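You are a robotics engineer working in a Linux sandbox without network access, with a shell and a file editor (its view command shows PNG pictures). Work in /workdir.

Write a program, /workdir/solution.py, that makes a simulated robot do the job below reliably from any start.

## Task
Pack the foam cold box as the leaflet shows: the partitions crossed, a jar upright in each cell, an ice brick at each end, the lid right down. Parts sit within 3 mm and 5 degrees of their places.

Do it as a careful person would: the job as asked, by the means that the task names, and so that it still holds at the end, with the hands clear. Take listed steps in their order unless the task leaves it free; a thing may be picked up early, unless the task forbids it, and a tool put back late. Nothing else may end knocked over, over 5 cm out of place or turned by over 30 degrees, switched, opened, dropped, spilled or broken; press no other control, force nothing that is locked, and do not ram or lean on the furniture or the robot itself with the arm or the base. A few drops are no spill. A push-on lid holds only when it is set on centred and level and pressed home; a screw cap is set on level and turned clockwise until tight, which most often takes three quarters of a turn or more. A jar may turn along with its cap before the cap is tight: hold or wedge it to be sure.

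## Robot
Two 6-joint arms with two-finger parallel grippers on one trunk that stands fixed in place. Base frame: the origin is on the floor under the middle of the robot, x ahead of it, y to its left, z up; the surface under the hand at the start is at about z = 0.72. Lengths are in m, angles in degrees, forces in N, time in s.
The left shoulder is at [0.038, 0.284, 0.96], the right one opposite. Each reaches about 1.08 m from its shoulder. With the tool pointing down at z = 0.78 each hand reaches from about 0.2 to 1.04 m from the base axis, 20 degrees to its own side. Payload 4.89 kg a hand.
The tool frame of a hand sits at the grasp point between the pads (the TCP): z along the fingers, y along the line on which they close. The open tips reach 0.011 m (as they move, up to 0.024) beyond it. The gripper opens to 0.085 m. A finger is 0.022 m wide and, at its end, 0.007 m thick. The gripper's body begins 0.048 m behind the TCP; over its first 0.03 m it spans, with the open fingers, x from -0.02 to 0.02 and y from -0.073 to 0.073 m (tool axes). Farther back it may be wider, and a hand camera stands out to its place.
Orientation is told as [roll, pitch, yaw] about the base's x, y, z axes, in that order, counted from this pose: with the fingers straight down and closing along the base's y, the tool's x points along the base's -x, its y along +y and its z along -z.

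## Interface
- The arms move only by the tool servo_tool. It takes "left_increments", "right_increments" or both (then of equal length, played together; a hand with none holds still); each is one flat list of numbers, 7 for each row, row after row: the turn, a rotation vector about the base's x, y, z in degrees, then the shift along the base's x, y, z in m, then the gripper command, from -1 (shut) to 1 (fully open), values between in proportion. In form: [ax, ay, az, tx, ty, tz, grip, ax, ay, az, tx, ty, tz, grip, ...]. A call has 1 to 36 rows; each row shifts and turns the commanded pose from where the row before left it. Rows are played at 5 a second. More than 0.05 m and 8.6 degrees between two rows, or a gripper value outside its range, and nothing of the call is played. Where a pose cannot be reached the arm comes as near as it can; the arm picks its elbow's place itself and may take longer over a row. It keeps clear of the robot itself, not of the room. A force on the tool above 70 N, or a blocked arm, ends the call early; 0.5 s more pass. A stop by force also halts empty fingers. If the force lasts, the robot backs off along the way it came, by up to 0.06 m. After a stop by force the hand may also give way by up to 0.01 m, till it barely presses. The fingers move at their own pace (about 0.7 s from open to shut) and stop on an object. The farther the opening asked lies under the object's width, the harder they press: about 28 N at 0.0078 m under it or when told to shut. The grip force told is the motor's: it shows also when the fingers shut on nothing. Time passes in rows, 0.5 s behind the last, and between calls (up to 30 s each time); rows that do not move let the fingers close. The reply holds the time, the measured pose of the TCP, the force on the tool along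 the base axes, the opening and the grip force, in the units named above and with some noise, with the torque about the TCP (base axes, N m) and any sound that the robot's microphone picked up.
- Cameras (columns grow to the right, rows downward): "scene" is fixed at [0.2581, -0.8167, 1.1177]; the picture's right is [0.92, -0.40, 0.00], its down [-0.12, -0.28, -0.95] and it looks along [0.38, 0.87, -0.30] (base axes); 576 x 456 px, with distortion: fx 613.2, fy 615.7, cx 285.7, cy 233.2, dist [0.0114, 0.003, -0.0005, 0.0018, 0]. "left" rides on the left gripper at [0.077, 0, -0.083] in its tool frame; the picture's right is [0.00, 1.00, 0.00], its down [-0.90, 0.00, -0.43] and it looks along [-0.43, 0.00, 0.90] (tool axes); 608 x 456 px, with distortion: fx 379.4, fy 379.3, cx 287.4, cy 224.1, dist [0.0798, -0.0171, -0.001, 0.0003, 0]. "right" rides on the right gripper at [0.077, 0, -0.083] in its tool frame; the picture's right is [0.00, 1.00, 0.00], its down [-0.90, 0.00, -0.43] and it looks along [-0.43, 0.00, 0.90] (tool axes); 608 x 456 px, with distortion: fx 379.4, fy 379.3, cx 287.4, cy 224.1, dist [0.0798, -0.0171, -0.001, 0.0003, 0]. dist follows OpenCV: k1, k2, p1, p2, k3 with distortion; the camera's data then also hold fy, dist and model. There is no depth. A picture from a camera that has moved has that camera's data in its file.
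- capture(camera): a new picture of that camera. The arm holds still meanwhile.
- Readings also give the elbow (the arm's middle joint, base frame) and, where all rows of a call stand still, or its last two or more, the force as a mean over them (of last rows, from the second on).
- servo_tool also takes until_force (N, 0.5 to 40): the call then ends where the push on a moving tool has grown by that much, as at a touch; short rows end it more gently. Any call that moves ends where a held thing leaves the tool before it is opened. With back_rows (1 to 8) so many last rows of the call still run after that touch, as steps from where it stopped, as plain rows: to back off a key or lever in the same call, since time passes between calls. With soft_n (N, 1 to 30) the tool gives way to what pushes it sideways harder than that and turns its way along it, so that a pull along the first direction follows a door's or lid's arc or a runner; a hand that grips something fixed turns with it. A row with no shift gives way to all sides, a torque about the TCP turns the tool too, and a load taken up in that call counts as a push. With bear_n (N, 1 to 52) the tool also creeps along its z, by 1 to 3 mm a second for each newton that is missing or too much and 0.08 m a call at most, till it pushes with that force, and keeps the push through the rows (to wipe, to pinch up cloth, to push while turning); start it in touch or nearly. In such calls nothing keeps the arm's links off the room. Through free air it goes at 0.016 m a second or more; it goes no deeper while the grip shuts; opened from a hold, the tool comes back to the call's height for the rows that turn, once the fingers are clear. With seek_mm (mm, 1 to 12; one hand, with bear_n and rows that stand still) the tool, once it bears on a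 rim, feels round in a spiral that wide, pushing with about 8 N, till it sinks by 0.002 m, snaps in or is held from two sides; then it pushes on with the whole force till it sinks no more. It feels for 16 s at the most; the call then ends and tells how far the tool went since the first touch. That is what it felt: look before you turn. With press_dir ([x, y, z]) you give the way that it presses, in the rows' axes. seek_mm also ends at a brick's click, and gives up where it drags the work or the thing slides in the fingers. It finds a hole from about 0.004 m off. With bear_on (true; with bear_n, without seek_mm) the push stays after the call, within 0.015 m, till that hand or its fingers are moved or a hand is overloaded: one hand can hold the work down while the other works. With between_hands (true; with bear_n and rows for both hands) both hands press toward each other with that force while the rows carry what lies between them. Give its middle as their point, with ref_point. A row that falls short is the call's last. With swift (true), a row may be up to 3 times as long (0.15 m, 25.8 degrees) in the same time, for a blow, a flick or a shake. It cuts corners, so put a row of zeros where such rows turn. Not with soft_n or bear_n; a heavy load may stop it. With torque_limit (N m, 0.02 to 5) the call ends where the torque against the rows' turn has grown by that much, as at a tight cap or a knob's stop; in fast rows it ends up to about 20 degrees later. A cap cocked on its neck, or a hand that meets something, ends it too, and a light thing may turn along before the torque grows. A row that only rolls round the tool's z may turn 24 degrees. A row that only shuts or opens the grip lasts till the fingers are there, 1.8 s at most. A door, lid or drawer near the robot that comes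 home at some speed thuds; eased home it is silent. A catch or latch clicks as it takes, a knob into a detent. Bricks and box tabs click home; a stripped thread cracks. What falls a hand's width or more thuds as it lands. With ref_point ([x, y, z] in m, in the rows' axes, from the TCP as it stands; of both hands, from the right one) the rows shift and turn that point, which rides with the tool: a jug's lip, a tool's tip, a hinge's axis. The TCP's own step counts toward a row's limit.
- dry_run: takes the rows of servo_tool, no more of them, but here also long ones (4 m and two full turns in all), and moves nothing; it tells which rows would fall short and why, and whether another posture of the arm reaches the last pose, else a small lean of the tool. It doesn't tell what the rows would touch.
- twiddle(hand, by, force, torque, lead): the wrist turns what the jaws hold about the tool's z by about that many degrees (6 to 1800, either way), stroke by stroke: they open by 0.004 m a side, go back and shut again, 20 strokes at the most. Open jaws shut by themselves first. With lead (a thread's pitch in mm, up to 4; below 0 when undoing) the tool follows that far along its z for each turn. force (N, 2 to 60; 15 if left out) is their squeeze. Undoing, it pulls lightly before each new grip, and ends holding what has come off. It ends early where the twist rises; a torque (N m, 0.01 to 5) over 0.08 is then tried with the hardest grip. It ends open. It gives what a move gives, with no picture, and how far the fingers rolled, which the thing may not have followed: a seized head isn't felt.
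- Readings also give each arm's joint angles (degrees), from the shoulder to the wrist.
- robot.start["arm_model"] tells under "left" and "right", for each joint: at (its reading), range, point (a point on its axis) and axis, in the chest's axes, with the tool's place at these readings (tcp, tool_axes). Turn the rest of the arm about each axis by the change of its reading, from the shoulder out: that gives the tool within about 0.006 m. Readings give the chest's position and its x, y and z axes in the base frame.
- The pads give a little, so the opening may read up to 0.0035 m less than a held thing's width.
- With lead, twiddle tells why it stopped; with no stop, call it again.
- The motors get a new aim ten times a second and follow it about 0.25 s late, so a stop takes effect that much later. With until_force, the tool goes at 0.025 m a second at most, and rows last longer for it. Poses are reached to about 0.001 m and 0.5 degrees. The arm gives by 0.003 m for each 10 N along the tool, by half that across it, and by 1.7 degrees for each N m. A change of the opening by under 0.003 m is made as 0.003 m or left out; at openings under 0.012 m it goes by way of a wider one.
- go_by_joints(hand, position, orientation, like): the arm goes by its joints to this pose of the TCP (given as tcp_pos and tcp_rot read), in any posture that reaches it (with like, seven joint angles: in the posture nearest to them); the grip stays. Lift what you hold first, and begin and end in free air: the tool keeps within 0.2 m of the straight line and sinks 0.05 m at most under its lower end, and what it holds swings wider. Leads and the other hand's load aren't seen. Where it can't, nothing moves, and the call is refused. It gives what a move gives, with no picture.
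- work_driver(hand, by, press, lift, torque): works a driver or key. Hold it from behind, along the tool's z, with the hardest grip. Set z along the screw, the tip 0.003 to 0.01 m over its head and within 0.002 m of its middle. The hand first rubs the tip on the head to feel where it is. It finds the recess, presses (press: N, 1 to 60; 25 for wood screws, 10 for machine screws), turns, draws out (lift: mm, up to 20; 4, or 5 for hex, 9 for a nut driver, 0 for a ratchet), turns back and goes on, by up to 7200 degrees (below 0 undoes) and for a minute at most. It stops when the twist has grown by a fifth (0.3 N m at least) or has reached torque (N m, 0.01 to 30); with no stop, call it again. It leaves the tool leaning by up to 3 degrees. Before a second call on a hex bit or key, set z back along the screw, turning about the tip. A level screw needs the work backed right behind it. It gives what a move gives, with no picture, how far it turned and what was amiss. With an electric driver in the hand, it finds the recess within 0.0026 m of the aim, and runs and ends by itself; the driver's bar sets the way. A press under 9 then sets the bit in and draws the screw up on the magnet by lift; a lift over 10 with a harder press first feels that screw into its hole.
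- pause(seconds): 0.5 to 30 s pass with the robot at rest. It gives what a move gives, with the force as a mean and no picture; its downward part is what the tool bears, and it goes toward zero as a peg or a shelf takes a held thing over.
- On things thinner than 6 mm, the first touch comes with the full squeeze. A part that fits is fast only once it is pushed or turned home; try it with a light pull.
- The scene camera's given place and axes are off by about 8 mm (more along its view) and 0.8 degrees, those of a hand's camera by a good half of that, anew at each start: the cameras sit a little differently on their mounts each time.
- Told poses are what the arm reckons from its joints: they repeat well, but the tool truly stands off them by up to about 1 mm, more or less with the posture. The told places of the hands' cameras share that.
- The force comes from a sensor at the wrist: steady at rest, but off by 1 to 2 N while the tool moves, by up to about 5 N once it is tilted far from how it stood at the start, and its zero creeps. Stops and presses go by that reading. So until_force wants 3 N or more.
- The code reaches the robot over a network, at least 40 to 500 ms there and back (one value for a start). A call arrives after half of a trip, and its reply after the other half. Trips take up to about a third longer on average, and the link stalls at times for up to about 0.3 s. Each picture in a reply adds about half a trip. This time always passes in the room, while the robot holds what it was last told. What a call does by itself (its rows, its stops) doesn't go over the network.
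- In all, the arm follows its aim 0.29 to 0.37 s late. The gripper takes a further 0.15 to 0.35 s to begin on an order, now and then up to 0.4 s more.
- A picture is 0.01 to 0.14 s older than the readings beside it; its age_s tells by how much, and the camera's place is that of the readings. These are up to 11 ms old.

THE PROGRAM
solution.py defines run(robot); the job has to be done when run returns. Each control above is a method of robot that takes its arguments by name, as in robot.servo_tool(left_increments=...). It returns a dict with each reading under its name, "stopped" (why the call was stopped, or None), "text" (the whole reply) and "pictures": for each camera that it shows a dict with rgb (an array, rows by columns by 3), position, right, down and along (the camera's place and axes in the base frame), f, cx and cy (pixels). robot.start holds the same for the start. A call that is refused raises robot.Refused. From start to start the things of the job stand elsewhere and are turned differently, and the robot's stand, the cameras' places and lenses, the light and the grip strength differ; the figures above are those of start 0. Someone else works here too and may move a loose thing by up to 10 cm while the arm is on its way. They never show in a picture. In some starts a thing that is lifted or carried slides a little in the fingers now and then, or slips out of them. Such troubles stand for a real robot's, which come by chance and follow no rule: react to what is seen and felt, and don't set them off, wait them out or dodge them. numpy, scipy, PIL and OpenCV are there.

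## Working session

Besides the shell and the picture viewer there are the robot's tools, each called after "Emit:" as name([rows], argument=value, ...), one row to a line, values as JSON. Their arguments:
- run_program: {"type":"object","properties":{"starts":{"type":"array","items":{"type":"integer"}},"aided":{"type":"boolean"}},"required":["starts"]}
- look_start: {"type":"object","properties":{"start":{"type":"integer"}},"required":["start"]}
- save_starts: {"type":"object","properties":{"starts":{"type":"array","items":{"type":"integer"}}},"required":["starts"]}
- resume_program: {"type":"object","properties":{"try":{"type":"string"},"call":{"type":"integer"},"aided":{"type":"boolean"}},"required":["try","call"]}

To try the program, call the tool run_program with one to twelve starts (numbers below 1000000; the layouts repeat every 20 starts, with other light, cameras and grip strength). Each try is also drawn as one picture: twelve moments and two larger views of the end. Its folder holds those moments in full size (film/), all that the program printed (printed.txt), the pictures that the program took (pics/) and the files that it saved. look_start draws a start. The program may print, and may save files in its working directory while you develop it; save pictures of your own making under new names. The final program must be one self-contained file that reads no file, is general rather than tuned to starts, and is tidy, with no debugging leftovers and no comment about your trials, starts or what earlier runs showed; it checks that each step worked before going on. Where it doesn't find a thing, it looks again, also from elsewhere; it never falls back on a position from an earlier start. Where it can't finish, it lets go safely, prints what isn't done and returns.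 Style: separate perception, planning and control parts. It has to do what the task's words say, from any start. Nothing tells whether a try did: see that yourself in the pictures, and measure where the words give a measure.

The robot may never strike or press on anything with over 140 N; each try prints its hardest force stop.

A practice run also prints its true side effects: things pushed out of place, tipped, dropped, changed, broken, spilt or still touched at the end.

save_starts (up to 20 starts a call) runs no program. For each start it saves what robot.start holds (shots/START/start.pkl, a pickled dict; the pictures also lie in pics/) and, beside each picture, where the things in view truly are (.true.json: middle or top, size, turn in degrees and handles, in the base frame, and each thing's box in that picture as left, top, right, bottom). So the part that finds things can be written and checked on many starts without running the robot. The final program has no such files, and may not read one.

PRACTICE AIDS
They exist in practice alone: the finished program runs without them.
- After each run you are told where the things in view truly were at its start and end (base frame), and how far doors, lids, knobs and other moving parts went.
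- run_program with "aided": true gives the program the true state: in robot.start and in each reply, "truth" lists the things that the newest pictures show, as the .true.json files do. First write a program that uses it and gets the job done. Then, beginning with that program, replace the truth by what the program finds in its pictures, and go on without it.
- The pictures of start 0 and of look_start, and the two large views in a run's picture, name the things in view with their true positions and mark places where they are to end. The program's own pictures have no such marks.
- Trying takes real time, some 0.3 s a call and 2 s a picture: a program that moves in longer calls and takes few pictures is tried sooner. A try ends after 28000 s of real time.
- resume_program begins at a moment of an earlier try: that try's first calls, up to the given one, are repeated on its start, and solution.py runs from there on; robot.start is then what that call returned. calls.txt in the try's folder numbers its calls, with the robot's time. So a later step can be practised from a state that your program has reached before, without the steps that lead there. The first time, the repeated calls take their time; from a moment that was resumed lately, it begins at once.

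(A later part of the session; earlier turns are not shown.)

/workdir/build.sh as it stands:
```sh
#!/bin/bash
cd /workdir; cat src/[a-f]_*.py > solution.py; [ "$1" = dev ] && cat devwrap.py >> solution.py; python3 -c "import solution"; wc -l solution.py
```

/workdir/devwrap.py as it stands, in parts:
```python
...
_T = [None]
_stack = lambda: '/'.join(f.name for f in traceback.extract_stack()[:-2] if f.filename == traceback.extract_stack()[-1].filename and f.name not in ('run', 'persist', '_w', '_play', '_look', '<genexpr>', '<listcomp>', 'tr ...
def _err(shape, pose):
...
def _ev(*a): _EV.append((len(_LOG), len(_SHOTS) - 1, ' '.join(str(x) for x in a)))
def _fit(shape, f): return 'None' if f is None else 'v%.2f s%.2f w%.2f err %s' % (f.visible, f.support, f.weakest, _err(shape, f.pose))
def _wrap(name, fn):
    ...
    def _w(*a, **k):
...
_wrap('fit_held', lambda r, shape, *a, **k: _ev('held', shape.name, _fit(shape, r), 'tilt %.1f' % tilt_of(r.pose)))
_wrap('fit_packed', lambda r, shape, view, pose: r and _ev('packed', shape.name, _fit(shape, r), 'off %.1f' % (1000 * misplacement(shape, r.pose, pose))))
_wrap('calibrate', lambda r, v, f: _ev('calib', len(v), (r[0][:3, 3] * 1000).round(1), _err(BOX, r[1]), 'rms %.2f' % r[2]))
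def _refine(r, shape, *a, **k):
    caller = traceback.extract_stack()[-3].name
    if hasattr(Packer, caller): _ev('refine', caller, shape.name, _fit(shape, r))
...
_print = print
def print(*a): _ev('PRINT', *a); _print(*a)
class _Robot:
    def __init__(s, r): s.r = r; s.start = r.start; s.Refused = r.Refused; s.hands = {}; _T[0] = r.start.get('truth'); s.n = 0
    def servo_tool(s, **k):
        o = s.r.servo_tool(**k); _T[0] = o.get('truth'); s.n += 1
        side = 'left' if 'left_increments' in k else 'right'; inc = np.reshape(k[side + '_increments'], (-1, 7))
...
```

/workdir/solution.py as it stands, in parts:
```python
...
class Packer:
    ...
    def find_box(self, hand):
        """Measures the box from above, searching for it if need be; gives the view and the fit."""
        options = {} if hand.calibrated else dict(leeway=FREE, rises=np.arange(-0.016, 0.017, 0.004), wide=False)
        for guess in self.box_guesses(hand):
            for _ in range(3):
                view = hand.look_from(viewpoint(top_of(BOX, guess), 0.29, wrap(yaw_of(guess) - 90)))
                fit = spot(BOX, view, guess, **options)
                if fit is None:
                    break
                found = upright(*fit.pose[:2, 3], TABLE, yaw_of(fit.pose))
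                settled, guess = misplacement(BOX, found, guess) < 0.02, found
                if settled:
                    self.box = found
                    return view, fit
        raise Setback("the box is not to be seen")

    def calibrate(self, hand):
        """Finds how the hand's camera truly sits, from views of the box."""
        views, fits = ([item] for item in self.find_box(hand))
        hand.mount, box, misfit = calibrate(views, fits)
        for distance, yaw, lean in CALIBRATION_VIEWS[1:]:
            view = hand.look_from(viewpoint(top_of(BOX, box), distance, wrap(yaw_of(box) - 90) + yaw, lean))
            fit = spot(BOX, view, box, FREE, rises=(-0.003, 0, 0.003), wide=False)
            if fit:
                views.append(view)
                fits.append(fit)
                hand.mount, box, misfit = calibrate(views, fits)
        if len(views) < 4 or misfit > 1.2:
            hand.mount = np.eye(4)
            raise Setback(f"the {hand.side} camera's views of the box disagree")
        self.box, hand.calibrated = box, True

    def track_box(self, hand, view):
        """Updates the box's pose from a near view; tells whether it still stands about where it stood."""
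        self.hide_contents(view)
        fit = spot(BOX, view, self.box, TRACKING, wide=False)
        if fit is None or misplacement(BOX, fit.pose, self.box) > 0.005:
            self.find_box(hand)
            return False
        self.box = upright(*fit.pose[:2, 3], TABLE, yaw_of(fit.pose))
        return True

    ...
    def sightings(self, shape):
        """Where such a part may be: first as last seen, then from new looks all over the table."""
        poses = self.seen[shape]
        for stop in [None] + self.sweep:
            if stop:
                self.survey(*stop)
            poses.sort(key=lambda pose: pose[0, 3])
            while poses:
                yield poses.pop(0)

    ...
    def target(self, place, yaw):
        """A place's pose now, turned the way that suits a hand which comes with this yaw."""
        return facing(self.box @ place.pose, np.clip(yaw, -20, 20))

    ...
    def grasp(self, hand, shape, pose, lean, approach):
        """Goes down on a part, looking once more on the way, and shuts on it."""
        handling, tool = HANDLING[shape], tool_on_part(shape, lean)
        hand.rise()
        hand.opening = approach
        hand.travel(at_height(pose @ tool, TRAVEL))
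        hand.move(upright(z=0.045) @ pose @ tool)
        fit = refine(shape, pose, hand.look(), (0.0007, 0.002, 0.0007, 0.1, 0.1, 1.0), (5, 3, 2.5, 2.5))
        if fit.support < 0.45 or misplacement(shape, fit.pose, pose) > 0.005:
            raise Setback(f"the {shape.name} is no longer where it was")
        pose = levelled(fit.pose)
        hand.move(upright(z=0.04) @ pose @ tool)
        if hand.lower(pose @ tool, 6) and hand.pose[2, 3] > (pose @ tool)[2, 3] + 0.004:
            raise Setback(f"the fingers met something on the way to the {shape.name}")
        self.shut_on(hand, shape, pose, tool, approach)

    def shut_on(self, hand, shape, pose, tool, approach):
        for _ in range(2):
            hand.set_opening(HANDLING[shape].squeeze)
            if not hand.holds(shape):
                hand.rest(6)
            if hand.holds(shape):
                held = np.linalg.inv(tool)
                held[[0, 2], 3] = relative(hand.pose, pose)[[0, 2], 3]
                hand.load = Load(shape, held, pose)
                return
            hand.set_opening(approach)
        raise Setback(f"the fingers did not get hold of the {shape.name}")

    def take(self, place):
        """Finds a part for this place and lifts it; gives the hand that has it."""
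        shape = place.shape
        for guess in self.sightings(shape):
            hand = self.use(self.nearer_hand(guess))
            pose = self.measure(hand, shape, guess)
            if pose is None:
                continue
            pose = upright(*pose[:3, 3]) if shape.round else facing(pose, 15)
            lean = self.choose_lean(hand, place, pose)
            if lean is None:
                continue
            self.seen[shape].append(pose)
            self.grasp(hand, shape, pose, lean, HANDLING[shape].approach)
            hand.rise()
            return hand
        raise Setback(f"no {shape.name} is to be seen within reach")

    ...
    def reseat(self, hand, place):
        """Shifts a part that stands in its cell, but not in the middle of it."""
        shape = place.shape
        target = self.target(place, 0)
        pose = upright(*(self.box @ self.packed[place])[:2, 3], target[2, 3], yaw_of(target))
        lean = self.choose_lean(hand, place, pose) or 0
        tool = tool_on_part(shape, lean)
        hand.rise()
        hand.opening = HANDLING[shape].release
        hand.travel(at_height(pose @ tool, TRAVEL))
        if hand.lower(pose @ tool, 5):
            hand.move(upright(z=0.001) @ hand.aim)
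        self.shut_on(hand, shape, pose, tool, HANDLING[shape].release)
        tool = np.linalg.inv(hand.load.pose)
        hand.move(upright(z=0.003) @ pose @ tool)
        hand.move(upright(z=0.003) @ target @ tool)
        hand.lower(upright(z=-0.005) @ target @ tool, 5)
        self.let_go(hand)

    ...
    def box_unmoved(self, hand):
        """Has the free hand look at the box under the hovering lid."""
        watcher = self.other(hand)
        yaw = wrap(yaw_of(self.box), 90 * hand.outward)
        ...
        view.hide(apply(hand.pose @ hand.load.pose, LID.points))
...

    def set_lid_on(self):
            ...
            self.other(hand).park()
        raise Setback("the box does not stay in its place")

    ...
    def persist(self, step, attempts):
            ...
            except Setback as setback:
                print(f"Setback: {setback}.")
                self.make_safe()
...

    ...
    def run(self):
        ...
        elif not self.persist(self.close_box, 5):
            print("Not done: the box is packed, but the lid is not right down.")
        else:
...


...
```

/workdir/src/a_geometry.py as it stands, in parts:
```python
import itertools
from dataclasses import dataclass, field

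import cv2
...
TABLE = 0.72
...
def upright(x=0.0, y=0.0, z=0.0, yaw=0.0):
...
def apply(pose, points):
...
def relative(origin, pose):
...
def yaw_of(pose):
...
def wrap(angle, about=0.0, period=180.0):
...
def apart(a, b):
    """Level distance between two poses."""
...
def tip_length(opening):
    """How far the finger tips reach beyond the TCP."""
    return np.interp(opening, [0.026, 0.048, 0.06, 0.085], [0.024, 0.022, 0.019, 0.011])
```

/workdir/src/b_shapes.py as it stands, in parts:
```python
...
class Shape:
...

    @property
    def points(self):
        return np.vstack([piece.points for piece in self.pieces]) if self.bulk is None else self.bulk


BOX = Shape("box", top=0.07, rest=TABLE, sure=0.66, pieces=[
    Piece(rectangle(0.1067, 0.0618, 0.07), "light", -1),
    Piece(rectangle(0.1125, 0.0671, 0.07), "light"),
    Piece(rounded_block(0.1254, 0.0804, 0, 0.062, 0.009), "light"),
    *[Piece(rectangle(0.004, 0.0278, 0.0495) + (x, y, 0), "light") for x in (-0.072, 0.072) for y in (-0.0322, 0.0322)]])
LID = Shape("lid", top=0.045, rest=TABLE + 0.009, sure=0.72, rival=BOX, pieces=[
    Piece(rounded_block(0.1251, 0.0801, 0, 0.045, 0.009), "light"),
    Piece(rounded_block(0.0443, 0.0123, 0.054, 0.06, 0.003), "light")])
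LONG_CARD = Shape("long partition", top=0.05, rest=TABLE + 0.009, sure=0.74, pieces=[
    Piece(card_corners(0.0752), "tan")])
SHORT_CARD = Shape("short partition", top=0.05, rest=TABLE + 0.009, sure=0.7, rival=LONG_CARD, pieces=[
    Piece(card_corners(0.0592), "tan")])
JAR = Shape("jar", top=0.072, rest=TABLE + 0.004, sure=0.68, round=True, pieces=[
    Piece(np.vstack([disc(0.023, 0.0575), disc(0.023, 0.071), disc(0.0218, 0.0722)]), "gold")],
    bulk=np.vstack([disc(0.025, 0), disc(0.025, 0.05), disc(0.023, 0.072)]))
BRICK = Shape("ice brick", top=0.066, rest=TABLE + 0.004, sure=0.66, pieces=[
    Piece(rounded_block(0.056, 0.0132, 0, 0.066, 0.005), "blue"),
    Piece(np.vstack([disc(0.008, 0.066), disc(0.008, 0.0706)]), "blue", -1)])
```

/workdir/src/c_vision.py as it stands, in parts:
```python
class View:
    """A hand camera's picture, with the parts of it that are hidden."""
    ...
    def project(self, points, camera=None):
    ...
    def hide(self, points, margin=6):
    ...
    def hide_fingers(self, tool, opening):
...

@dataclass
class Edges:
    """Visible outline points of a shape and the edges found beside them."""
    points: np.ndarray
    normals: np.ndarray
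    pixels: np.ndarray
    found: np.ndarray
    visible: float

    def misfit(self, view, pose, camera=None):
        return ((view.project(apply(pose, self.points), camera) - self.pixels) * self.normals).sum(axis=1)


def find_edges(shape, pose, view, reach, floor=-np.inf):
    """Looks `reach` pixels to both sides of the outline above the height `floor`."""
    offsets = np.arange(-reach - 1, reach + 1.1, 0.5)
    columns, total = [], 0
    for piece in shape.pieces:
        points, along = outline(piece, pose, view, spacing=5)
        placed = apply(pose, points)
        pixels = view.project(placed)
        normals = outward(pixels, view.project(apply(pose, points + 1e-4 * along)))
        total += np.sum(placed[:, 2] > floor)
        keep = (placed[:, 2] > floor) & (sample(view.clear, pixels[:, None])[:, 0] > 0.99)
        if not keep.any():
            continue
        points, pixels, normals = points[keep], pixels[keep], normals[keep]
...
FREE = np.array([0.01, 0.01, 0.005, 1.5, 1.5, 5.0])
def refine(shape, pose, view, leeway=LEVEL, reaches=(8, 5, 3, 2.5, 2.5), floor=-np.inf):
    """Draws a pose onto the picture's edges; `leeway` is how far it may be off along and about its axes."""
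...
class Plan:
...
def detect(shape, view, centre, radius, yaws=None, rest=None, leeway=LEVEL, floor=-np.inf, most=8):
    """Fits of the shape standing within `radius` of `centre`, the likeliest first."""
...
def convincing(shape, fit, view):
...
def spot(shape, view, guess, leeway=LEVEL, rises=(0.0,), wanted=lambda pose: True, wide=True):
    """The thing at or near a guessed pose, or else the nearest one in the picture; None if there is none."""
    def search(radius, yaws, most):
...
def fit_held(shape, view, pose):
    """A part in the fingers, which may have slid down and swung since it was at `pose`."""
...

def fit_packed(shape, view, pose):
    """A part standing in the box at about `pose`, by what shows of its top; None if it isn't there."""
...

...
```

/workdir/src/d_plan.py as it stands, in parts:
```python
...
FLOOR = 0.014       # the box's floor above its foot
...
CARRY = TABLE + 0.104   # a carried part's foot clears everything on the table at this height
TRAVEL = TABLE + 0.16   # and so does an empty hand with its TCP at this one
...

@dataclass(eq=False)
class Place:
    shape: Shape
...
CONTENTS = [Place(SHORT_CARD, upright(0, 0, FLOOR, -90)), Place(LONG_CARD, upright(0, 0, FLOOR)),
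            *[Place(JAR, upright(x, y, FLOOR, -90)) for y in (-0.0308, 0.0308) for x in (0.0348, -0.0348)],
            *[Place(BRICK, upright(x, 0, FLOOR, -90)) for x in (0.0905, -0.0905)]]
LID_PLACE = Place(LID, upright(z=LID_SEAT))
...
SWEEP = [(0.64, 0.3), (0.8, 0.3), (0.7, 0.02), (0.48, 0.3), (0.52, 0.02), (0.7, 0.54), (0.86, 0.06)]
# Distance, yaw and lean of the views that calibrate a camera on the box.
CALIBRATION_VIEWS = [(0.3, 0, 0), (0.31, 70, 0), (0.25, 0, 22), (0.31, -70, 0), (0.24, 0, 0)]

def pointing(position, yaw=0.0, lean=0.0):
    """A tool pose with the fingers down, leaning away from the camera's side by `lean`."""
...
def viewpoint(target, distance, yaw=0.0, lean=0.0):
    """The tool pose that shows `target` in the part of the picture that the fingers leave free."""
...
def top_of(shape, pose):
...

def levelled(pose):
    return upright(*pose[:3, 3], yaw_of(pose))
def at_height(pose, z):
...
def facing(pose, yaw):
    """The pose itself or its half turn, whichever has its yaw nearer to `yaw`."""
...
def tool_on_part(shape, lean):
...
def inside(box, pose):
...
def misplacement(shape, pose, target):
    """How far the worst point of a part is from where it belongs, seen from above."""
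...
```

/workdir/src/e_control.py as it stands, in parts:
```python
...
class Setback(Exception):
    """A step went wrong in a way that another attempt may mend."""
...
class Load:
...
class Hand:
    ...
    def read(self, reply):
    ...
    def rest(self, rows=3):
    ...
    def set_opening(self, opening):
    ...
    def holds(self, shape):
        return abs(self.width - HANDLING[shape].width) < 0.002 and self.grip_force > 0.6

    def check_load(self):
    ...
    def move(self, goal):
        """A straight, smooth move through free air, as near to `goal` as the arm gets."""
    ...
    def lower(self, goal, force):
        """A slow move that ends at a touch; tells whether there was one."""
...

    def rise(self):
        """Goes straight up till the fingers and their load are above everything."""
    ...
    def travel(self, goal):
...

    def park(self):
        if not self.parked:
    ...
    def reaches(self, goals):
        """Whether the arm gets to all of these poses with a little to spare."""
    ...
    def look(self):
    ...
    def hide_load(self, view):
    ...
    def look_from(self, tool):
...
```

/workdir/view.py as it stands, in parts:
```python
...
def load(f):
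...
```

View /workdir/tmp/a.png

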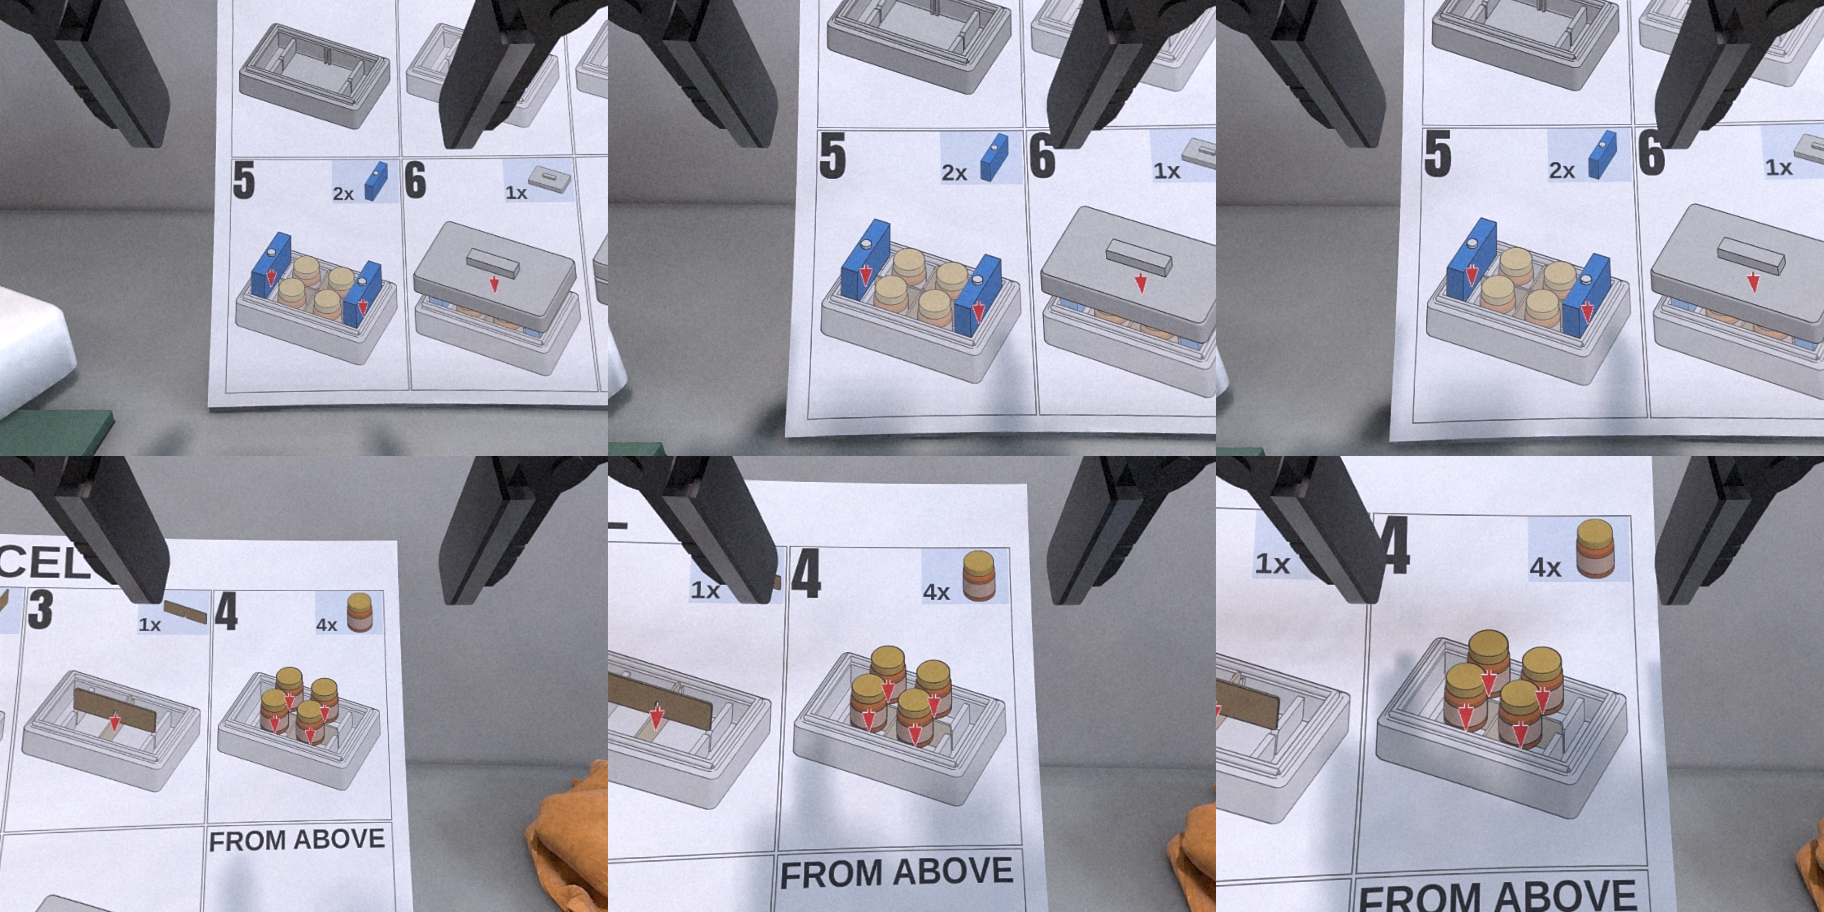

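```bash
cd /workdir && cat > t8.py <<'E'
from dev import *
S=pickle.load(open('runs/010_start29/e3.pkl','rb'))
out=[]
for s,c,lean in ((S[-1],(1.05,-0.15,0.87),20),(S[-4],(0.99,0.16,0.77),20)):
    v=View(s['pic']); a=np.radians(lean); yaw=np.radians(2)
    up=np.array([np.sin(a)*np.cos(yaw),np.sin(a)*np.sin(yaw),np.cos(a)]); right=np.array([np.sin(yaw),-np.cos(yaw),0])
    r,cc=np.mgrid[-450:450,-450:450]*0.00013
    P=np.array(c)-r[...,None]*up+cc[...,None]*right
    px=np.float32(v.project(P)); im=cv2.remap(np.asarray(s['pic']['rgb']),px[...,0],px[...,1],cv2.INTER_CUBIC)
    out.append((np.clip(im/np.percentile(im,99.5),0,1)*255).astype(np.uint8)[...,::-1])
cv2.imwrite('tmp/a.png',np.hstack(out))
E
python3 t8.py
```

```text
(no output)
```

View /workdir/tmp/a.png

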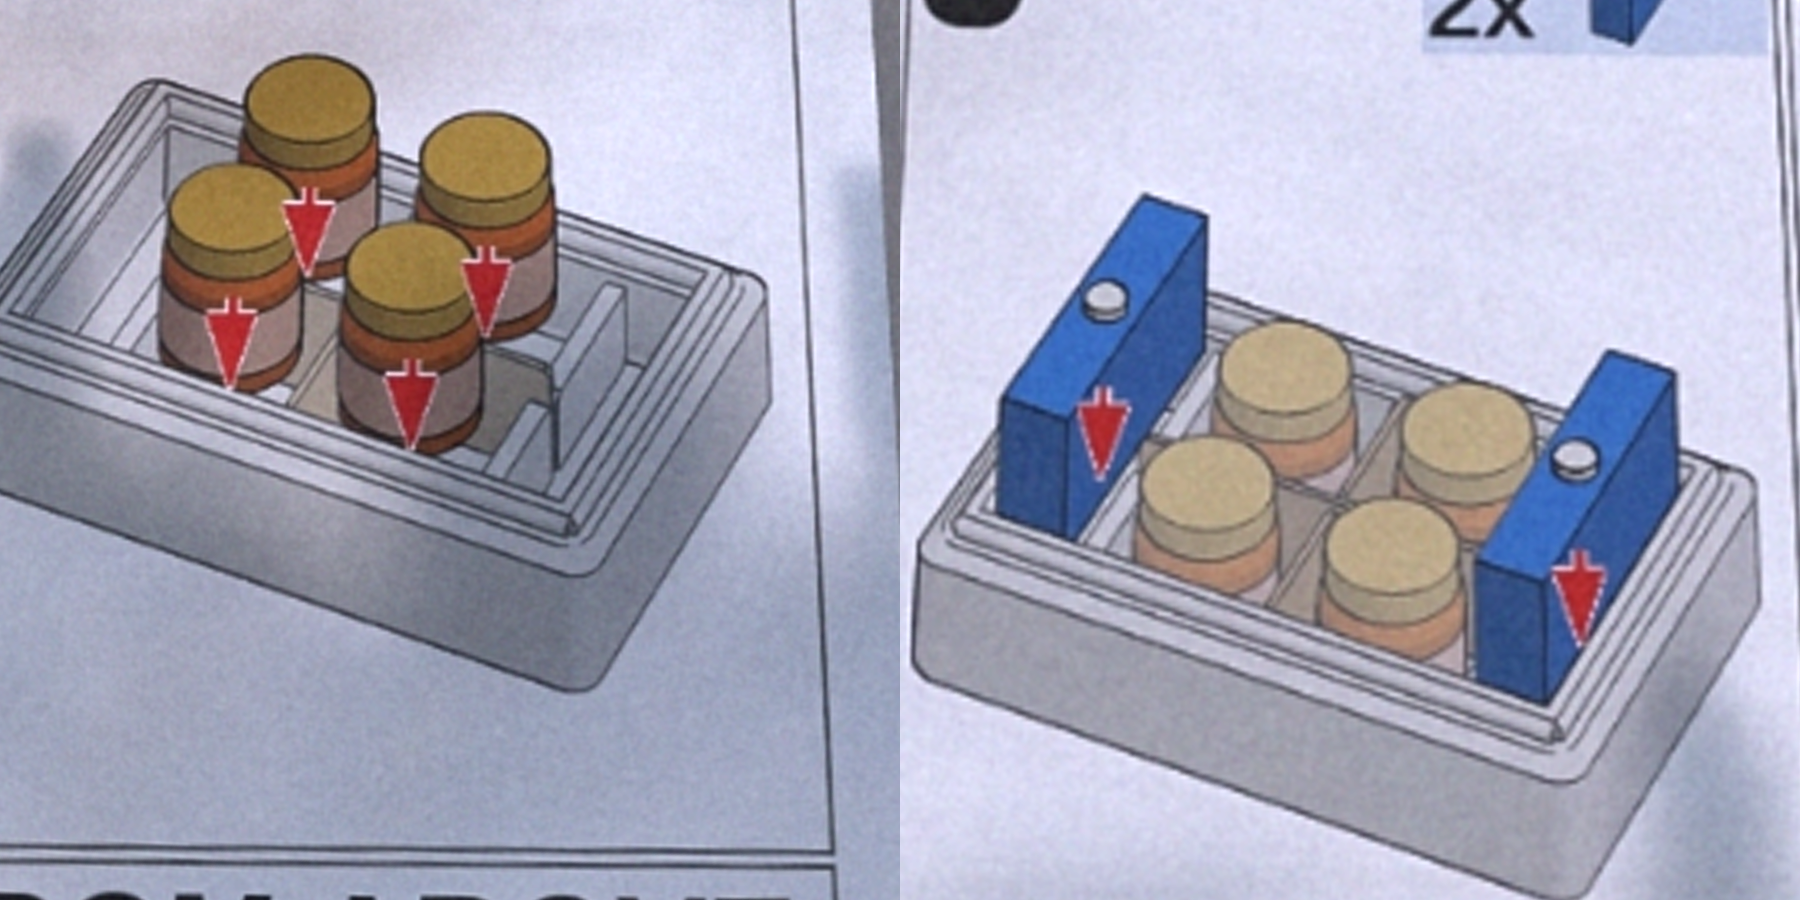

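```bash
cd /workdir && python3 - <<'E'
import pickle,re
for r,n in (('runs/006_start25',14),('runs/005_start1',28)):
    m=pickle.load(open(r+'/meta.pkl','rb'))
    print(r)
    for l in m['log'][-n:]:
        o=l['o']; s=l['side']
        if s!='left': continue
        snd=[x for x in o['text'].split('\n') if re.search('sound|click|thud|heard',x)]
        print(l.get('kw'),o[s+'_tcp_pos'],o[s+'_ft_force'][2],o[s+'_gripper_width'],o[s+'_gripper_force'],(o['stopped'] or '')[28:50],[(t['centre'][2],t['tilt'],t['size'][2]) for t in o['truth'] if t['name']=='foam lid'],snd)
E
grep -l -i -E 'sound|thud|click' runs/*/meta.pkl
```

```text
runs/006_start25
{} [0.7423, 0.01, 0.8804] -0.6 0.0245 0.8  [(0.844, 0, 0.06)] []
{'until_force': 5} [0.7434, 0.0094, 0.8539] -0.1 0.0248 3.1 : the held thing left  [(0.818, 1, 0.06)] []
{'until_force': 12} [0.7436, 0.0096, 0.8529] -0.7 0.0255 5.7 : the force on the too [(0.817, 2, 0.06)] []
{'until_force': 25} [0.7419, 0.0105, 0.843] 6.0 0.0259 6.6 : the force on the too [(0.807, 0, 0.06)] []
{} [0.7419, 0.0103, 0.8444] 2.8 0.0455 0.0  [(0.811, 0, 0.06)] []
{} [0.7423, 0.0091, 0.8829] -0.6 0.0455 0.2  [(0.812, 0, 0.06)] []
{} [0.7424, 0.0089, 0.883] -0.5 0.0 35.1  [(0.812, 0, 0.06)] []
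{'until_force': 4} [0.7427, 0.0089, 0.8651] -0.1 0.0 35.5 : the force on the too [(0.812, 0, 0.06)] []
{'until_force': 30} [0.7424, 0.0095, 0.8536] 25.2 0.0 34.9  [(0.807, 0, 0.06)] []
{} [0.7421, 0.0105, 0.875] -0.4 0.0 35.1  [(0.811, 0, 0.06)] []
{'until_force': 4} [0.742, 0.0106, 0.8647] 0.3 0.0 35.0 : the force on the too [(0.812, 0, 0.06)] []
{} [0.742, 0.01, 0.9504] -0.7 0.0 35.2  [(0.812, 0, 0.06)] []
{} [0.7439, 0.0086, 1.0074] -0.7 0.0851 0.0  [(0.812, 0, 0.06)] []
{} [0.6531, -0.0093, 0.9634] 0.1 0.0851 0.0  [(0.812, 0, 0.06)] []Traceback (most recent call last):
  File "<stdin>", line 3, in <module>
FileNotFoundError: [Errno 2] No such file or directory: 'runs/005_start1/meta.pkl'
```

```bash
cd /workdir && python3 - <<'E'
import re
def sub(f,a,b):
    s=open(f).read(); assert s.count(a)==1,(f,a,s.count(a)); open(f,'w').write(s.replace(a,b))
sub('src/a_geometry.py','import itertools\n','import itertools\nfrom collections import Counter\n')
sub('src/a_geometry.py','[0.024, 0.022, 0.019, 0.011]','[0.023, 0.022, 0.019, 0.011]')
sub('src/c_vision.py','''def fit_packed(''','''def clings(shape, view, pose, gap):
    """Whether a part let go at `pose` has gone aside with one of the fingers, each of which opened by `gap`."""
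    leeway = (0.001, 0.0007, 0.001, 0.3, 0.3, 0.3)
    stayed, *aside = (refine(shape, pose @ upright(y=side * gap), view, leeway, (4, 2.5, 2.5)) for side in (0, -1, 1))
    return max(fit.support for fit in aside) > max(stayed.support, 0.6)


def fit_packed(''')
d='src/d_plan.py'
s=open(d).read()
a=s.index('@dataclass\nclass Handling'); b=s.index('@dataclass(eq=False)\nclass Place')
s=s[:a]+'''@dataclass
class Handling:
    height: float           # of the TCP above the part's foot
    approach: float         # opening on the way down
    widths: tuple           # least and greatest opening read while it is held
    release: float          # opening to let go
    distance: float         # from which it is measured
    look_turn: float = 0.0  # the hand's yaw for that, from the part's
    along: float = 0.0      # of the TCP from the part's middle
    squeezes: tuple = (0, 0)    # openings asked for holding it, tried in turn
    tolerance: float = 0.003    # how far from its place it may be seen to stand


# The long partition is held off its middle, so that the fingers pass the short one.
# The lid is held lightly, as a firm grip squashes it out of shape.
HANDLING = {
    SHORT_CARD: Handling(0.049, 0.016, (0.001, 0.005), release=0.018, distance=0.22, look_turn=90),
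    LONG_CARD: Handling(0.049, 0.016, (0.001, 0.005), release=0.018, distance=0.22, look_turn=90, along=-0.02),
    JAR: Handling(0.075, 0.066, (0.044, 0.049), release=0.056, distance=0.2, tolerance=0.002),
    BRICK: Handling(0.074, 0.046, (0.024, 0.028), release=0.036, distance=0.22, tolerance=0.0023),
    LID: Handling(0.069, 0.04, (0.018, 0.027), release=0.04, distance=0.29, look_turn=90, squeezes=(0.023, 0.021)),
}
PARTITIONS = (SHORT_CARD, LONG_CARD)


'''+s[b:]
s=s.replace('''# Distance, yaw and lean of the views that calibrate a camera on the box.
CALIBRATION_VIEWS = [(0.3, 0, 0), (0.31, 70, 0), (0.25, 0, 22), (0.31, -70, 0), (0.24, 0, 0)]''','''# Distance, yaw and lean of views of the box.
OVERHEAD_VIEW = (0.29, 0, 0)
CALIBRATION_VIEWS = [(0.31, 70, 0), (0.25, 0, 22), (0.31, -70, 0), (0.24, 0, 0)]
INSPECTION_VIEWS = [(0.26, 35, 20), (0.26, -35, 20)]''')
s=s.replace('''def levelled(pose):''','''def box_viewpoint(box, distance, yaw, lean):
    return viewpoint(top_of(BOX, box), distance, wrap(yaw_of(box) - 90) + yaw, lean)


def on_table(pose):
    return upright(*pose[:2, 3], TABLE, yaw_of(pose))


def levelled(pose):''')
s+='''

def consensus(shape, poses):
    """The mean of those sightings of a part that another one bears out; None if there are none."""
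    agreed = [pose for pose in poses if sum(misplacement(shape, pose, other) < 0.003 for other in poses) > 1]
    if not agreed:
        return None
    return upright(*np.mean([pose[:3, 3] for pose in agreed], axis=0),
                   np.mean([wrap(yaw_of(pose), yaw_of(agreed[0])) for pose in agreed]))
'''
open(d,'w').write(s)
e='src/e_control.py'
sub(e,'''        return abs(self.width - HANDLING[shape].width) < 0.002 and self.grip_force > 0.6
''','''        least, greatest = HANDLING[shape].widths
        return least < self.width < greatest and self.grip_force > 0.6
''')
sub(e,'''    def rise(self):''','''    def set_down(self, goal, force):
        """Lowers to a touch, and once more if the arm has strayed sideways on its way."""
        touched = self.lower(goal, force)
        stray = self.pose[:2, 3] - goal[:2, 3]
        if not touched or np.linalg.norm(stray) < 0.0006:
            return touched
        self.move(upright(*-stray, 0.005) @ self.aim)
        return self.lower(upright(*-stray) @ goal, force)

    def press(self, tool, force):
        """Presses with shut fingers near this pose; gives the height at which they then lightly touch."""
        self.move(upright(z=0.035) @ tool)
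        self.set_opening(0)
        self.lower(upright(z=-0.02) @ tool, force)
        self.move(upright(z=0.012) @ self.aim)
        self.rest(8)
        if not self.lower(upright(z=-0.008) @ tool, 3.5):
            return -np.inf
        return apply(self.pose, [(side * 0.009, 0, tip_length(0)) for side in (-1, 1)])[:, 2].min()

    def rise(self):''')
E
cat > src/f_job.py <<'E'


# ============================================================================
# The job.
# ============================================================================

STANDING = np.array([0.006, 0.006, 0.0015, 0.1, 0.1, 4.0])
TRACKING = np.array([0.002, 0.002, 0.0005, 0.1, 0.1, 1.0])


class Packer:
    def __init__(self, robot):
        self.hands = [Hand(robot, "left"), Hand(robot, "right")]
        self.active = self.hands[0]
        self.box = None
        self.packed = {}    # place: pose in the box's frame
        self.undone = list(CONTENTS)
        self.seen = {shape: [] for shape in HANDLING}
        self.lid_home = None    # where the lid lay, while it is away from there
        self.sweep = [(hand, np.array([x, y * hand.outward, TABLE + 0.06])) for x, y in SWEEP for hand in self.hands]

    def other(self, hand):
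        return self.hands[hand is self.hands[0]]

    def use(self, hand):
        self.other(hand).park()
        self.active = hand
        return hand

    def nearer_hand(self, pose):
        return self.hands[int(pose[1, 3] < self.box[1, 3])]

    # ---- The box

    def hide_contents(self, view):
        for place, pose in self.packed.items():
            if place.shape not in PARTITIONS:
                points = apply(pose, place.shape.points)
                points[:, 2] = np.maximum(points[:, 2], BOX.top)
                view.hide(apply(self.box, points), margin=2)

    def box_guesses(self, hand):
        if self.box is not None:
            yield self.box
        for point in sorted((point for owner, point in self.sweep if owner is hand), key=lambda point: abs(point[1])):
            fits = detect(BOX, hand.look_from(viewpoint(point, 0.42)), point, 0.28, leeway=FREE, most=4)
            yield from (facing(on_table(fit.pose), 90) for fit in fits[:2] if fit.support > 0.4)

    def find_box(self, hand):
        """Measures the box from above, searching for it if need be; gives the view and the fit."""
        options = {} if hand.calibrated else dict(leeway=FREE, rises=np.arange(-0.016, 0.017, 0.004), wide=False)
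        for guess in self.box_guesses(hand):
            for _ in range(3):
                view = hand.look_from(box_viewpoint(guess, *OVERHEAD_VIEW))
                fit = spot(BOX, view, guess, **options)
                if fit is None:
                    break
                settled, guess = misplacement(BOX, fit.pose, guess) < 0.02, on_table(fit.pose)
                if settled:
                    self.box = guess
                    return view, fit
        raise Setback("the box is not to be seen")

    def calibrate(self, hand):
        """Finds how the hand's camera truly sits, from views of the box."""
        hand.mount = np.eye(4)
        views, fits = ([item] for item in self.find_box(hand))
        hand.mount, box, misfit = calibrate(views, fits)
        for station in CALIBRATION_VIEWS:
            view = hand.look_from(box_viewpoint(box, *station))
            fit = spot(BOX, view, box, FREE, rises=(-0.003, 0, 0.003), wide=False)
            if fit:
                views.append(view)
                fits.append(fit)
                hand.mount, box, misfit = calibrate(views, fits)
        if len(views) < 4 or misfit > 1.2:
            raise Setback(f"the {hand.side} camera's views of the box disagree")
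        self.box, hand.calibrated = box, True

    def track_box(self, hand, view):
        """Updates the box's pose from a near view; tells whether it still stands about where it stood."""
        self.hide_contents(view)
        fit = spot(BOX, view, self.box, TRACKING, wide=False)
        if fit is None or misplacement(BOX, fit.pose, self.box) > 0.005:
            self.find_box(hand)
            return False
        self.box = on_table(fit.pose)
        return True

    def look_into_box(self, hand):
        """Views from above and aslant, each with the box's pose as it shows there."""
        above, _ = self.find_box(hand)
        views = [(above, self.box)]
        for station in INSPECTION_VIEWS:
            view = hand.look_from(box_viewpoint(self.box, *station))
            fit = spot(BOX, view, self.box, TRACKING, wide=False)
            if fit:
                views.append((view, levelled(fit.pose)))
        if len(views) < 2:
            raise Setback("the box does not stay in its place")
        return views

    def inspect(self, hand):
        """Notes what stands in the box, and which places are not yet right."""
        views = self.look_into_box(hand)
        for place in reversed(CONTENTS):
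            if place.shape in PARTITIONS and any(other.shape is JAR for other in self.packed):
                break
            fits = [(box, fit_packed(place.shape, view, box @ place.pose)) for view, box in views]
            pose = consensus(place.shape, [relative(box, fit.pose) for box, fit in fits if fit])
            self.packed.pop(place, None)
            if pose is not None:
                self.packed[place] = pose
        self.undone = [place for place in CONTENTS if place not in self.packed
                       or misplacement(place.shape, self.packed[place], place.pose) > HANDLING[place.shape].tolerance]

    # ---- Finding and taking a part

    def loose(self, pose):
        return not inside(self.box, pose)

    def survey(self, hand, point):
        view = self.use(hand).look_from(viewpoint(point, 0.42))
        for shape, poses in self.seen.items():
            if any(place.shape is shape and place not in self.packed for place in CONTENTS + [LID_PLACE]):
                for fit in detect(shape, view, point, 0.28, leeway=STANDING):
                    if (self.loose(fit.pose) and convincing(shape, fit, view)
                            and all(apart(fit.pose, pose) > 0.03 for pose in poses)):
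                        poses.append(fit.pose)

    def sightings(self, shape):
        """Where such a part may be: first as last seen, then from new looks all over the table."""
        poses = self.seen[shape]
        for stop in [None] + self.sweep:
            if stop:
                self.survey(*stop)
            poses.sort(key=lambda pose: pose[0, 3])
            while poses:
                yield poses.pop(0)

    def forget(self, shape, pose):
        self.seen[shape][:] = [other for other in self.seen[shape] if apart(other, pose) > 0.03]

    def measure(self, hand, shape, guess):
        handling = HANDLING[shape]
        for _ in range(3):
            yaw = 0 if shape.round else wrap(yaw_of(guess) - handling.look_turn)
            view = hand.look_from(viewpoint(top_of(shape, guess), handling.distance, yaw, 0 if shape is LID else 10))
            fit = spot(shape, view, at_height(levelled(guess), shape.rest), STANDING, wanted=self.loose)
            if fit is None:
                return None
            settled, guess = misplacement(shape, fit.pose, guess) < 0.015, levelled(fit.pose)
            if settled:
                return upright(*guess[:3, 3]) if shape.round else facing(guess, 15)
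        return None

    def target(self, place, yaw):
        """A place's pose now, turned the way that suits a hand which comes with this yaw."""
        return facing(self.box @ place.pose, np.clip(yaw, -20, 20))

    def choose_lean(self, hand, place, pose):
        target = self.target(place, yaw_of(pose))
        for lean in (0, 10, -10, 18, -18, 26, -26):
            tool = tool_on_part(place.shape, lean)
            if hand.reaches([at_height(pose, CARRY) @ tool, at_height(target, CARRY) @ tool, target @ tool]):
                return lean
        return None

    def grasp(self, hand, shape, pose, lean):
        """Goes down on a part, looking once more on the way, and shuts on it."""
        approach, tool = HANDLING[shape].approach, tool_on_part(shape, lean)
        hand.rise()
        hand.opening = approach
        hand.travel(upright(z=max(0.045, TRAVEL - (pose @ tool)[2, 3])) @ pose @ tool)
        hand.move(upright(z=0.045) @ pose @ tool)
        fit = refine(shape, pose, hand.look(), (0.0007, 0.002, 0.0007, 0.1, 0.1, 1.0), (5, 3, 2.5, 2.5))
        if fit.support < 0.45 or misplacement(shape, fit.pose, pose) > 0.005:
            raise Setback(f"the {shape.name} is no longer where it was")
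        pose = levelled(fit.pose)
        hand.move(upright(z=0.04) @ pose @ tool)
        if hand.lower(pose @ tool, 6) and hand.pose[2, 3] > (pose @ tool)[2, 3] + 0.004:
            raise Setback(f"the fingers met something on the way to the {shape.name}")
        self.shut_on(hand, shape, pose, tool)

    def shut_on(self, hand, shape, pose, tool):
        opening = hand.opening
        for squeeze in HANDLING[shape].squeezes:
            hand.set_opening(squeeze)
            if not hand.holds(shape):
                hand.rest(6)
            if hand.holds(shape):
                held = np.linalg.inv(tool)
                held[[0, 2], 3] = relative(hand.pose, pose)[[0, 2], 3]
                hand.load = Load(shape, held, pose)
                return
            hand.set_opening(opening)
        raise Setback(f"the fingers did not get hold of the {shape.name}")

    def take(self, place):
        """Finds a part for this place and lifts it; gives the hand that has it."""
        shape = place.shape
        for guess in self.sightings(shape):
            hand = self.use(self.nearer_hand(guess))
            pose = self.measure(hand, shape, guess)
            lean = None if pose is None else self.choose_lean(hand, place, pose)
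            if lean is not None:
                self.forget(shape, pose)
                self.seen[shape].append(pose)
                self.grasp(hand, shape, pose, lean)
                hand.rise()
                return hand
        raise Setback(f"no {shape.name} is to be seen within reach")

    # ---- Packing

    def let_go(self, hand):
        """Opens the fingers. A jar's cap may cling to a pad: a fresh grip lower down frees it."""
        load, hand.load = hand.load, None
        release, gap = HANDLING[load.shape].release, (HANDLING[load.shape].release - hand.width) / 2
        pose = hand.pose @ load.pose
        hand.set_opening(release)
        for _ in range(2):
            if load.shape is JAR and clings(JAR, hand.look(), pose, gap):
                hand.lower(upright(z=-0.002) @ hand.aim, 8)
                hand.set_opening(0)
                hand.set_opening(release)
            else:
                break

    def put_back(self, hand):
        origin = hand.load.origin
        tool = origin @ np.linalg.inv(hand.load.pose)
        hand.travel(upright(z=CARRY - origin[2, 3]) @ tool)
        hand.lower(upright(z=-0.002) @ tool, 5)
        self.let_go(hand)

    def push_home(self, hand, shape, pose, lean, forces):
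        """Presses on a part that should stand at `pose`; tells whether it is then felt to be right down."""
        summit = shape.points[:, 2].max()
        tool = pose @ pointing((0, 0, summit), 0, lean) @ upright(z=-tip_length(0))
        return any(abs(hand.press(tool, force) - pose[2, 3] - summit) < 0.002 for force in forces)

    def insert(self, hand, place):
        load, shape = hand.load, place.shape
        taken_at = yaw_of(load.origin)

        def tool_for(height, shift=(0, 0)):
            target = self.target(place, taken_at) @ upright(*shift)
            return at_height(target, height) @ np.linalg.inv(load.pose)

        for shift in [(0, 0), (0, 0), (0.0015, 0), (-0.0015, 0), (0, 0.0015), (0, -0.0015)]:
            hand.travel(tool_for(CARRY))
            view = hand.look()
            if shape not in PARTITIONS:
                fit = fit_held(shape, view, hand.pose @ load.pose)
                if fit.support < 0.55:
                    raise Setback(f"the {shape.name} sits badly in the fingers")
                load.pose = relative(hand.pose, fit.pose)
            hand.hide_load(view)
            if not self.track_box(hand, view):
                continue
            hand.move(tool_for(CARRY - 0.004, shift))
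            descend = hand.lower if shape in PARTITIONS else hand.set_down
            touched = descend(tool_for(TABLE + FLOOR - 0.006, shift), 6)
            excess = (hand.pose @ load.pose)[2, 3] - TABLE - FLOOR
            if touched and excess < 0.022:
                self.forget(shape, load.origin)
                self.let_go(hand)
                if shape in PARTITIONS and excess > 0.002:
                    if not self.push_home(hand, shape, self.target(place, taken_at), hand.lean, (8, 16)):
                        raise Setback(f"the {shape.name} is not right down")
                return
        raise Setback(f"the {shape.name} does not go in")

    def reseat(self, hand, place):
        """Shifts a part that stands in its cell, but not in the middle of it."""
        shape = place.shape
        target = self.target(place, 0)
        pose = facing(self.box @ self.packed[place], yaw_of(target))
        tool = tool_on_part(shape, self.choose_lean(hand, place, pose) or 0)
        hand.rise()
        hand.opening = HANDLING[shape].release
        hand.travel(at_height(pose @ tool, TRAVEL))
        if hand.lower(pose @ tool, 5):
            hand.move(upright(z=0.001) @ hand.aim)
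        self.shut_on(hand, shape, pose, tool)
        tool = np.linalg.inv(hand.load.pose)
        hand.move(upright(z=0.004) @ pose @ tool)
        hand.move(upright(z=0.004) @ target @ tool)
        hand.set_down(upright(z=-0.005) @ target @ tool, 5)
        self.let_go(hand)

    # ---- The lid

    def box_unmoved(self, hand):
        """Has the free hand look at the box under the hovering lid."""
        watcher = self.other(hand)
        view = watcher.look_from(viewpoint(top_of(BOX, self.box), 0.42, wrap(yaw_of(self.box), 90 * hand.outward), 35))
        view.hide(apply(hand.pose @ hand.load.pose, LID.points))
        self.hide_contents(view)
        fit = refine(BOX, self.box, view, TRACKING, (5, 3, 2.5, 2.5))
        return fit.weakest > 0.4 and misplacement(BOX, fit.pose, self.box) < 0.005

    def close_box(self):
        """Sets the lid on and presses it home."""
        if self.active is not self.hands[0]:
            self.find_box(self.use(self.hands[0]))
        hand = self.take(LID_PLACE)
        self.lid_home = origin = hand.load.origin
        tool = np.linalg.inv(hand.load.pose)
        beside = upright(min(origin[0, 3], self.box[0, 3]), origin[1, 3], CARRY, yaw_of(origin))
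        for _ in range(3):
            hand.travel(beside @ tool)
            target = self.target(LID_PLACE, yaw_of(origin))
            hand.travel(at_height(target, CARRY + 0.04) @ tool)
            if self.box_unmoved(hand):
                break
            hand.travel(beside @ tool)
            self.find_box(self.other(hand))
            self.other(hand).park()
        else:
            raise Setback("the box does not stay in its place")
        hand.move(at_height(target, CARRY) @ tool)
        hand.lower(at_height(target, TABLE + BOX.top + 0.001) @ tool, 4)
        self.let_go(hand)
        if not self.push_home(hand, LID, target, hand.lean, (25, 40)):
            raise Setback("the lid is not right down")

    def clear_box(self):
        """Takes a lid that sits badly on the box back to where it lay."""
        hand = self.use(self.nearer_hand(self.lid_home))
        seat = self.box @ LID_PLACE.pose
        view = hand.look_from(box_viewpoint(at_height(self.box, TABLE + 0.04), *OVERHEAD_VIEW))
        fit = spot(LID, view, seat, FREE, rises=(0.004, 0.012, 0.024), wanted=lambda pose: not self.loose(pose))
        if fit:
            pose = facing(levelled(fit.pose), np.clip(yaw_of(self.lid_home), -20, 20))
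            self.grasp(hand, LID, pose, self.choose_lean(hand, LID_PLACE, pose) or 0)
            hand.load.origin = self.lid_home
            self.put_back(hand)
        self.lid_home = None

    # ---- The whole

    def step(self):
        """Looks at how things stand and does the next thing; tells whether that finished the job."""
        for hand in reversed(self.hands):
            if not hand.calibrated:
                self.calibrate(self.use(hand))
        if self.lid_home is not None:
            self.clear_box()
        self.inspect(self.use(self.active))
        if not self.undone:
            self.close_box()
            return True
        place = self.undone[0]
        if place in self.packed:
            self.reseat(self.active, place)
        else:
            self.insert(self.take(place), place)
        return False

    def make_safe(self):
        """Sets down whatever is held and lifts the hands clear."""
        for hand in self.hands:
            for _ in range(3):
                try:
                    if hand.load:
                        self.put_back(hand)
                    hand.rise()
                    break
                except Setback as setback:
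                    print(f"Setback: {setback}.")

    def run(self):
        setbacks, done = Counter(), False
        for _ in range(32):
            try:
                done = self.step()
            except Setback as setback:
                print(f"Setback: {setback}.")
                setbacks[str(setback)] += 1
                self.make_safe()
            if done or any(count > (1 if "to be seen" in text else 4) for text, count in setbacks.items()):
                break
        for hand in self.hands:
            hand.park()
        missing = ", ".join(place.shape.name for place in self.undone + [LID_PLACE])
        print("Done: the box is packed and the lid is right down." if done else f"Not in place: {missing}.")


def run(robot):
    Packer(robot).run()
E
python3 - <<'E'
def sub(f,a,b):
    s=open(f).read(); assert s.count(a)==1,(f,a,s.count(a)); open(f,'w').write(s.replace(a,b))
sub('/workdir/src/e_control.py','''    def park(self):''','''    @property
    def lean(self):
        return np.degrees(np.arcsin(-self.aim[2, 0]))

    def park(self):''')
sub('/workdir/devwrap.py',"def _refine(","_wrap('clings', lambda r, *a: _ev('clings', r))\n_wrap('consensus', lambda r, shape, poses: poses and _ev('consensus', shape.name, len(poses), [tuple((p[:2, 3] * 1000).round(1).tolist()) for p in poses], r is not None))\ndef _refine(")
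sub('/workdir/devwrap.py',"_wrap('fit_packed', lambda r, shape, view, pose: r and _ev('packed', shape.name, _fit(shape, r), 'off %.1f' % (1000 * misplacement(shape, r.pose, pose))))","_wrap('fit_packed', lambda r, shape, view, pose: r and _ev('packed', shape.name, _fit(shape, r)))")
sub('/workdir/devwrap.py',"('run', 'persist',","('run', 'step',")
E
./build.sh dev; cat > t9.py <<'E'
import sys,pickle; sys.path.insert(0,'/workdir')
exec(''.join(open(f).read() for f in sorted(__import__('glob').glob('/workdir/src/[a-f]_*.py'))))
print(np.degrees(np.arcsin(-pointing((0,0,0),30,10)[2,0])))
m=pickle.load(open('runs/007_start29/meta.pkl','rb')); mount=m['shots'][47]['mount']
for s in pickle.load(open('runs/010_start29/e3.pkl','rb'))[:5]:
    v=View(s['pic'],mount); v.hide_fingers(s['tcp'],s['w'])
    c=[t['centre'] for t in s['truth'] if 'jar' in t['name'] and t['centre'][0]<0.79 and -0.05<t['centre'][1]<0.04][0]
    pose=upright(c[0],s['tcp'][1,3]+(c[0]-s['tcp'][0,3])*.2,0.734,11.5)
    print(s['name'],clings(JAR,v,pose,0.0046),[round(refine(JAR,pose@upright(y=k*.0046),v,(0.001, 0.0007, 0.001, 0.3, 0.3, 0.3),(4,2.5,2.5)).support,2) for k in (0,-1,1)])
E
python3 t9.py
```

```text
1202 solution.py
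10.000000000000002
free False [np.float64(0.9), np.float64(0.19), np.float64(0.27)]
stuck True [np.float64(0.24), np.float64(0.15), np.float64(0.87)]
stuck True [np.float64(0.2), np.float64(0.15), np.float64(0.87)]
stuck True [np.float64(0.18), np.float64(0.15), np.float64(0.85)]
stuck True [np.float64(0.25), np.float64(0.1), np.float64(0.9)]
```

```bash
cd /workdir && python3 - <<'E'
def sub(f,a,b):
    s=open(f).read(); assert s.count(a)==1,(f,a,s.count(a)); open(f,'w').write(s.replace(a,b))
sub('src/f_job.py',"pointing((0, 0, summit), 0, lean)","pointing((HANDLING[shape].along, 0, summit), 0, lean)")
sub('src/e_control.py',"self.lower(upright(z=-0.02) @ tool, force)","self.lower(upright(z=-0.025) @ tool, force)")
sub('src/e_control.py',"self.move(upright(z=0.012) @ self.aim)","self.move(upright(z=0.018) @ self.aim)")
sub('devwrap.py',"def print(*a): _ev('PRINT', *a); _print(*a)","def print(*a): _ev('PRINT', *a); _print(*a)\n_press = Hand.press\ndef _w(s, tool, force):\n    r = _press(s, tool, force); _ev('press', force, round(r, 4)); return r\nHand.press = _w")
E
./build.sh dev
```

```text
1206 solution.py
```

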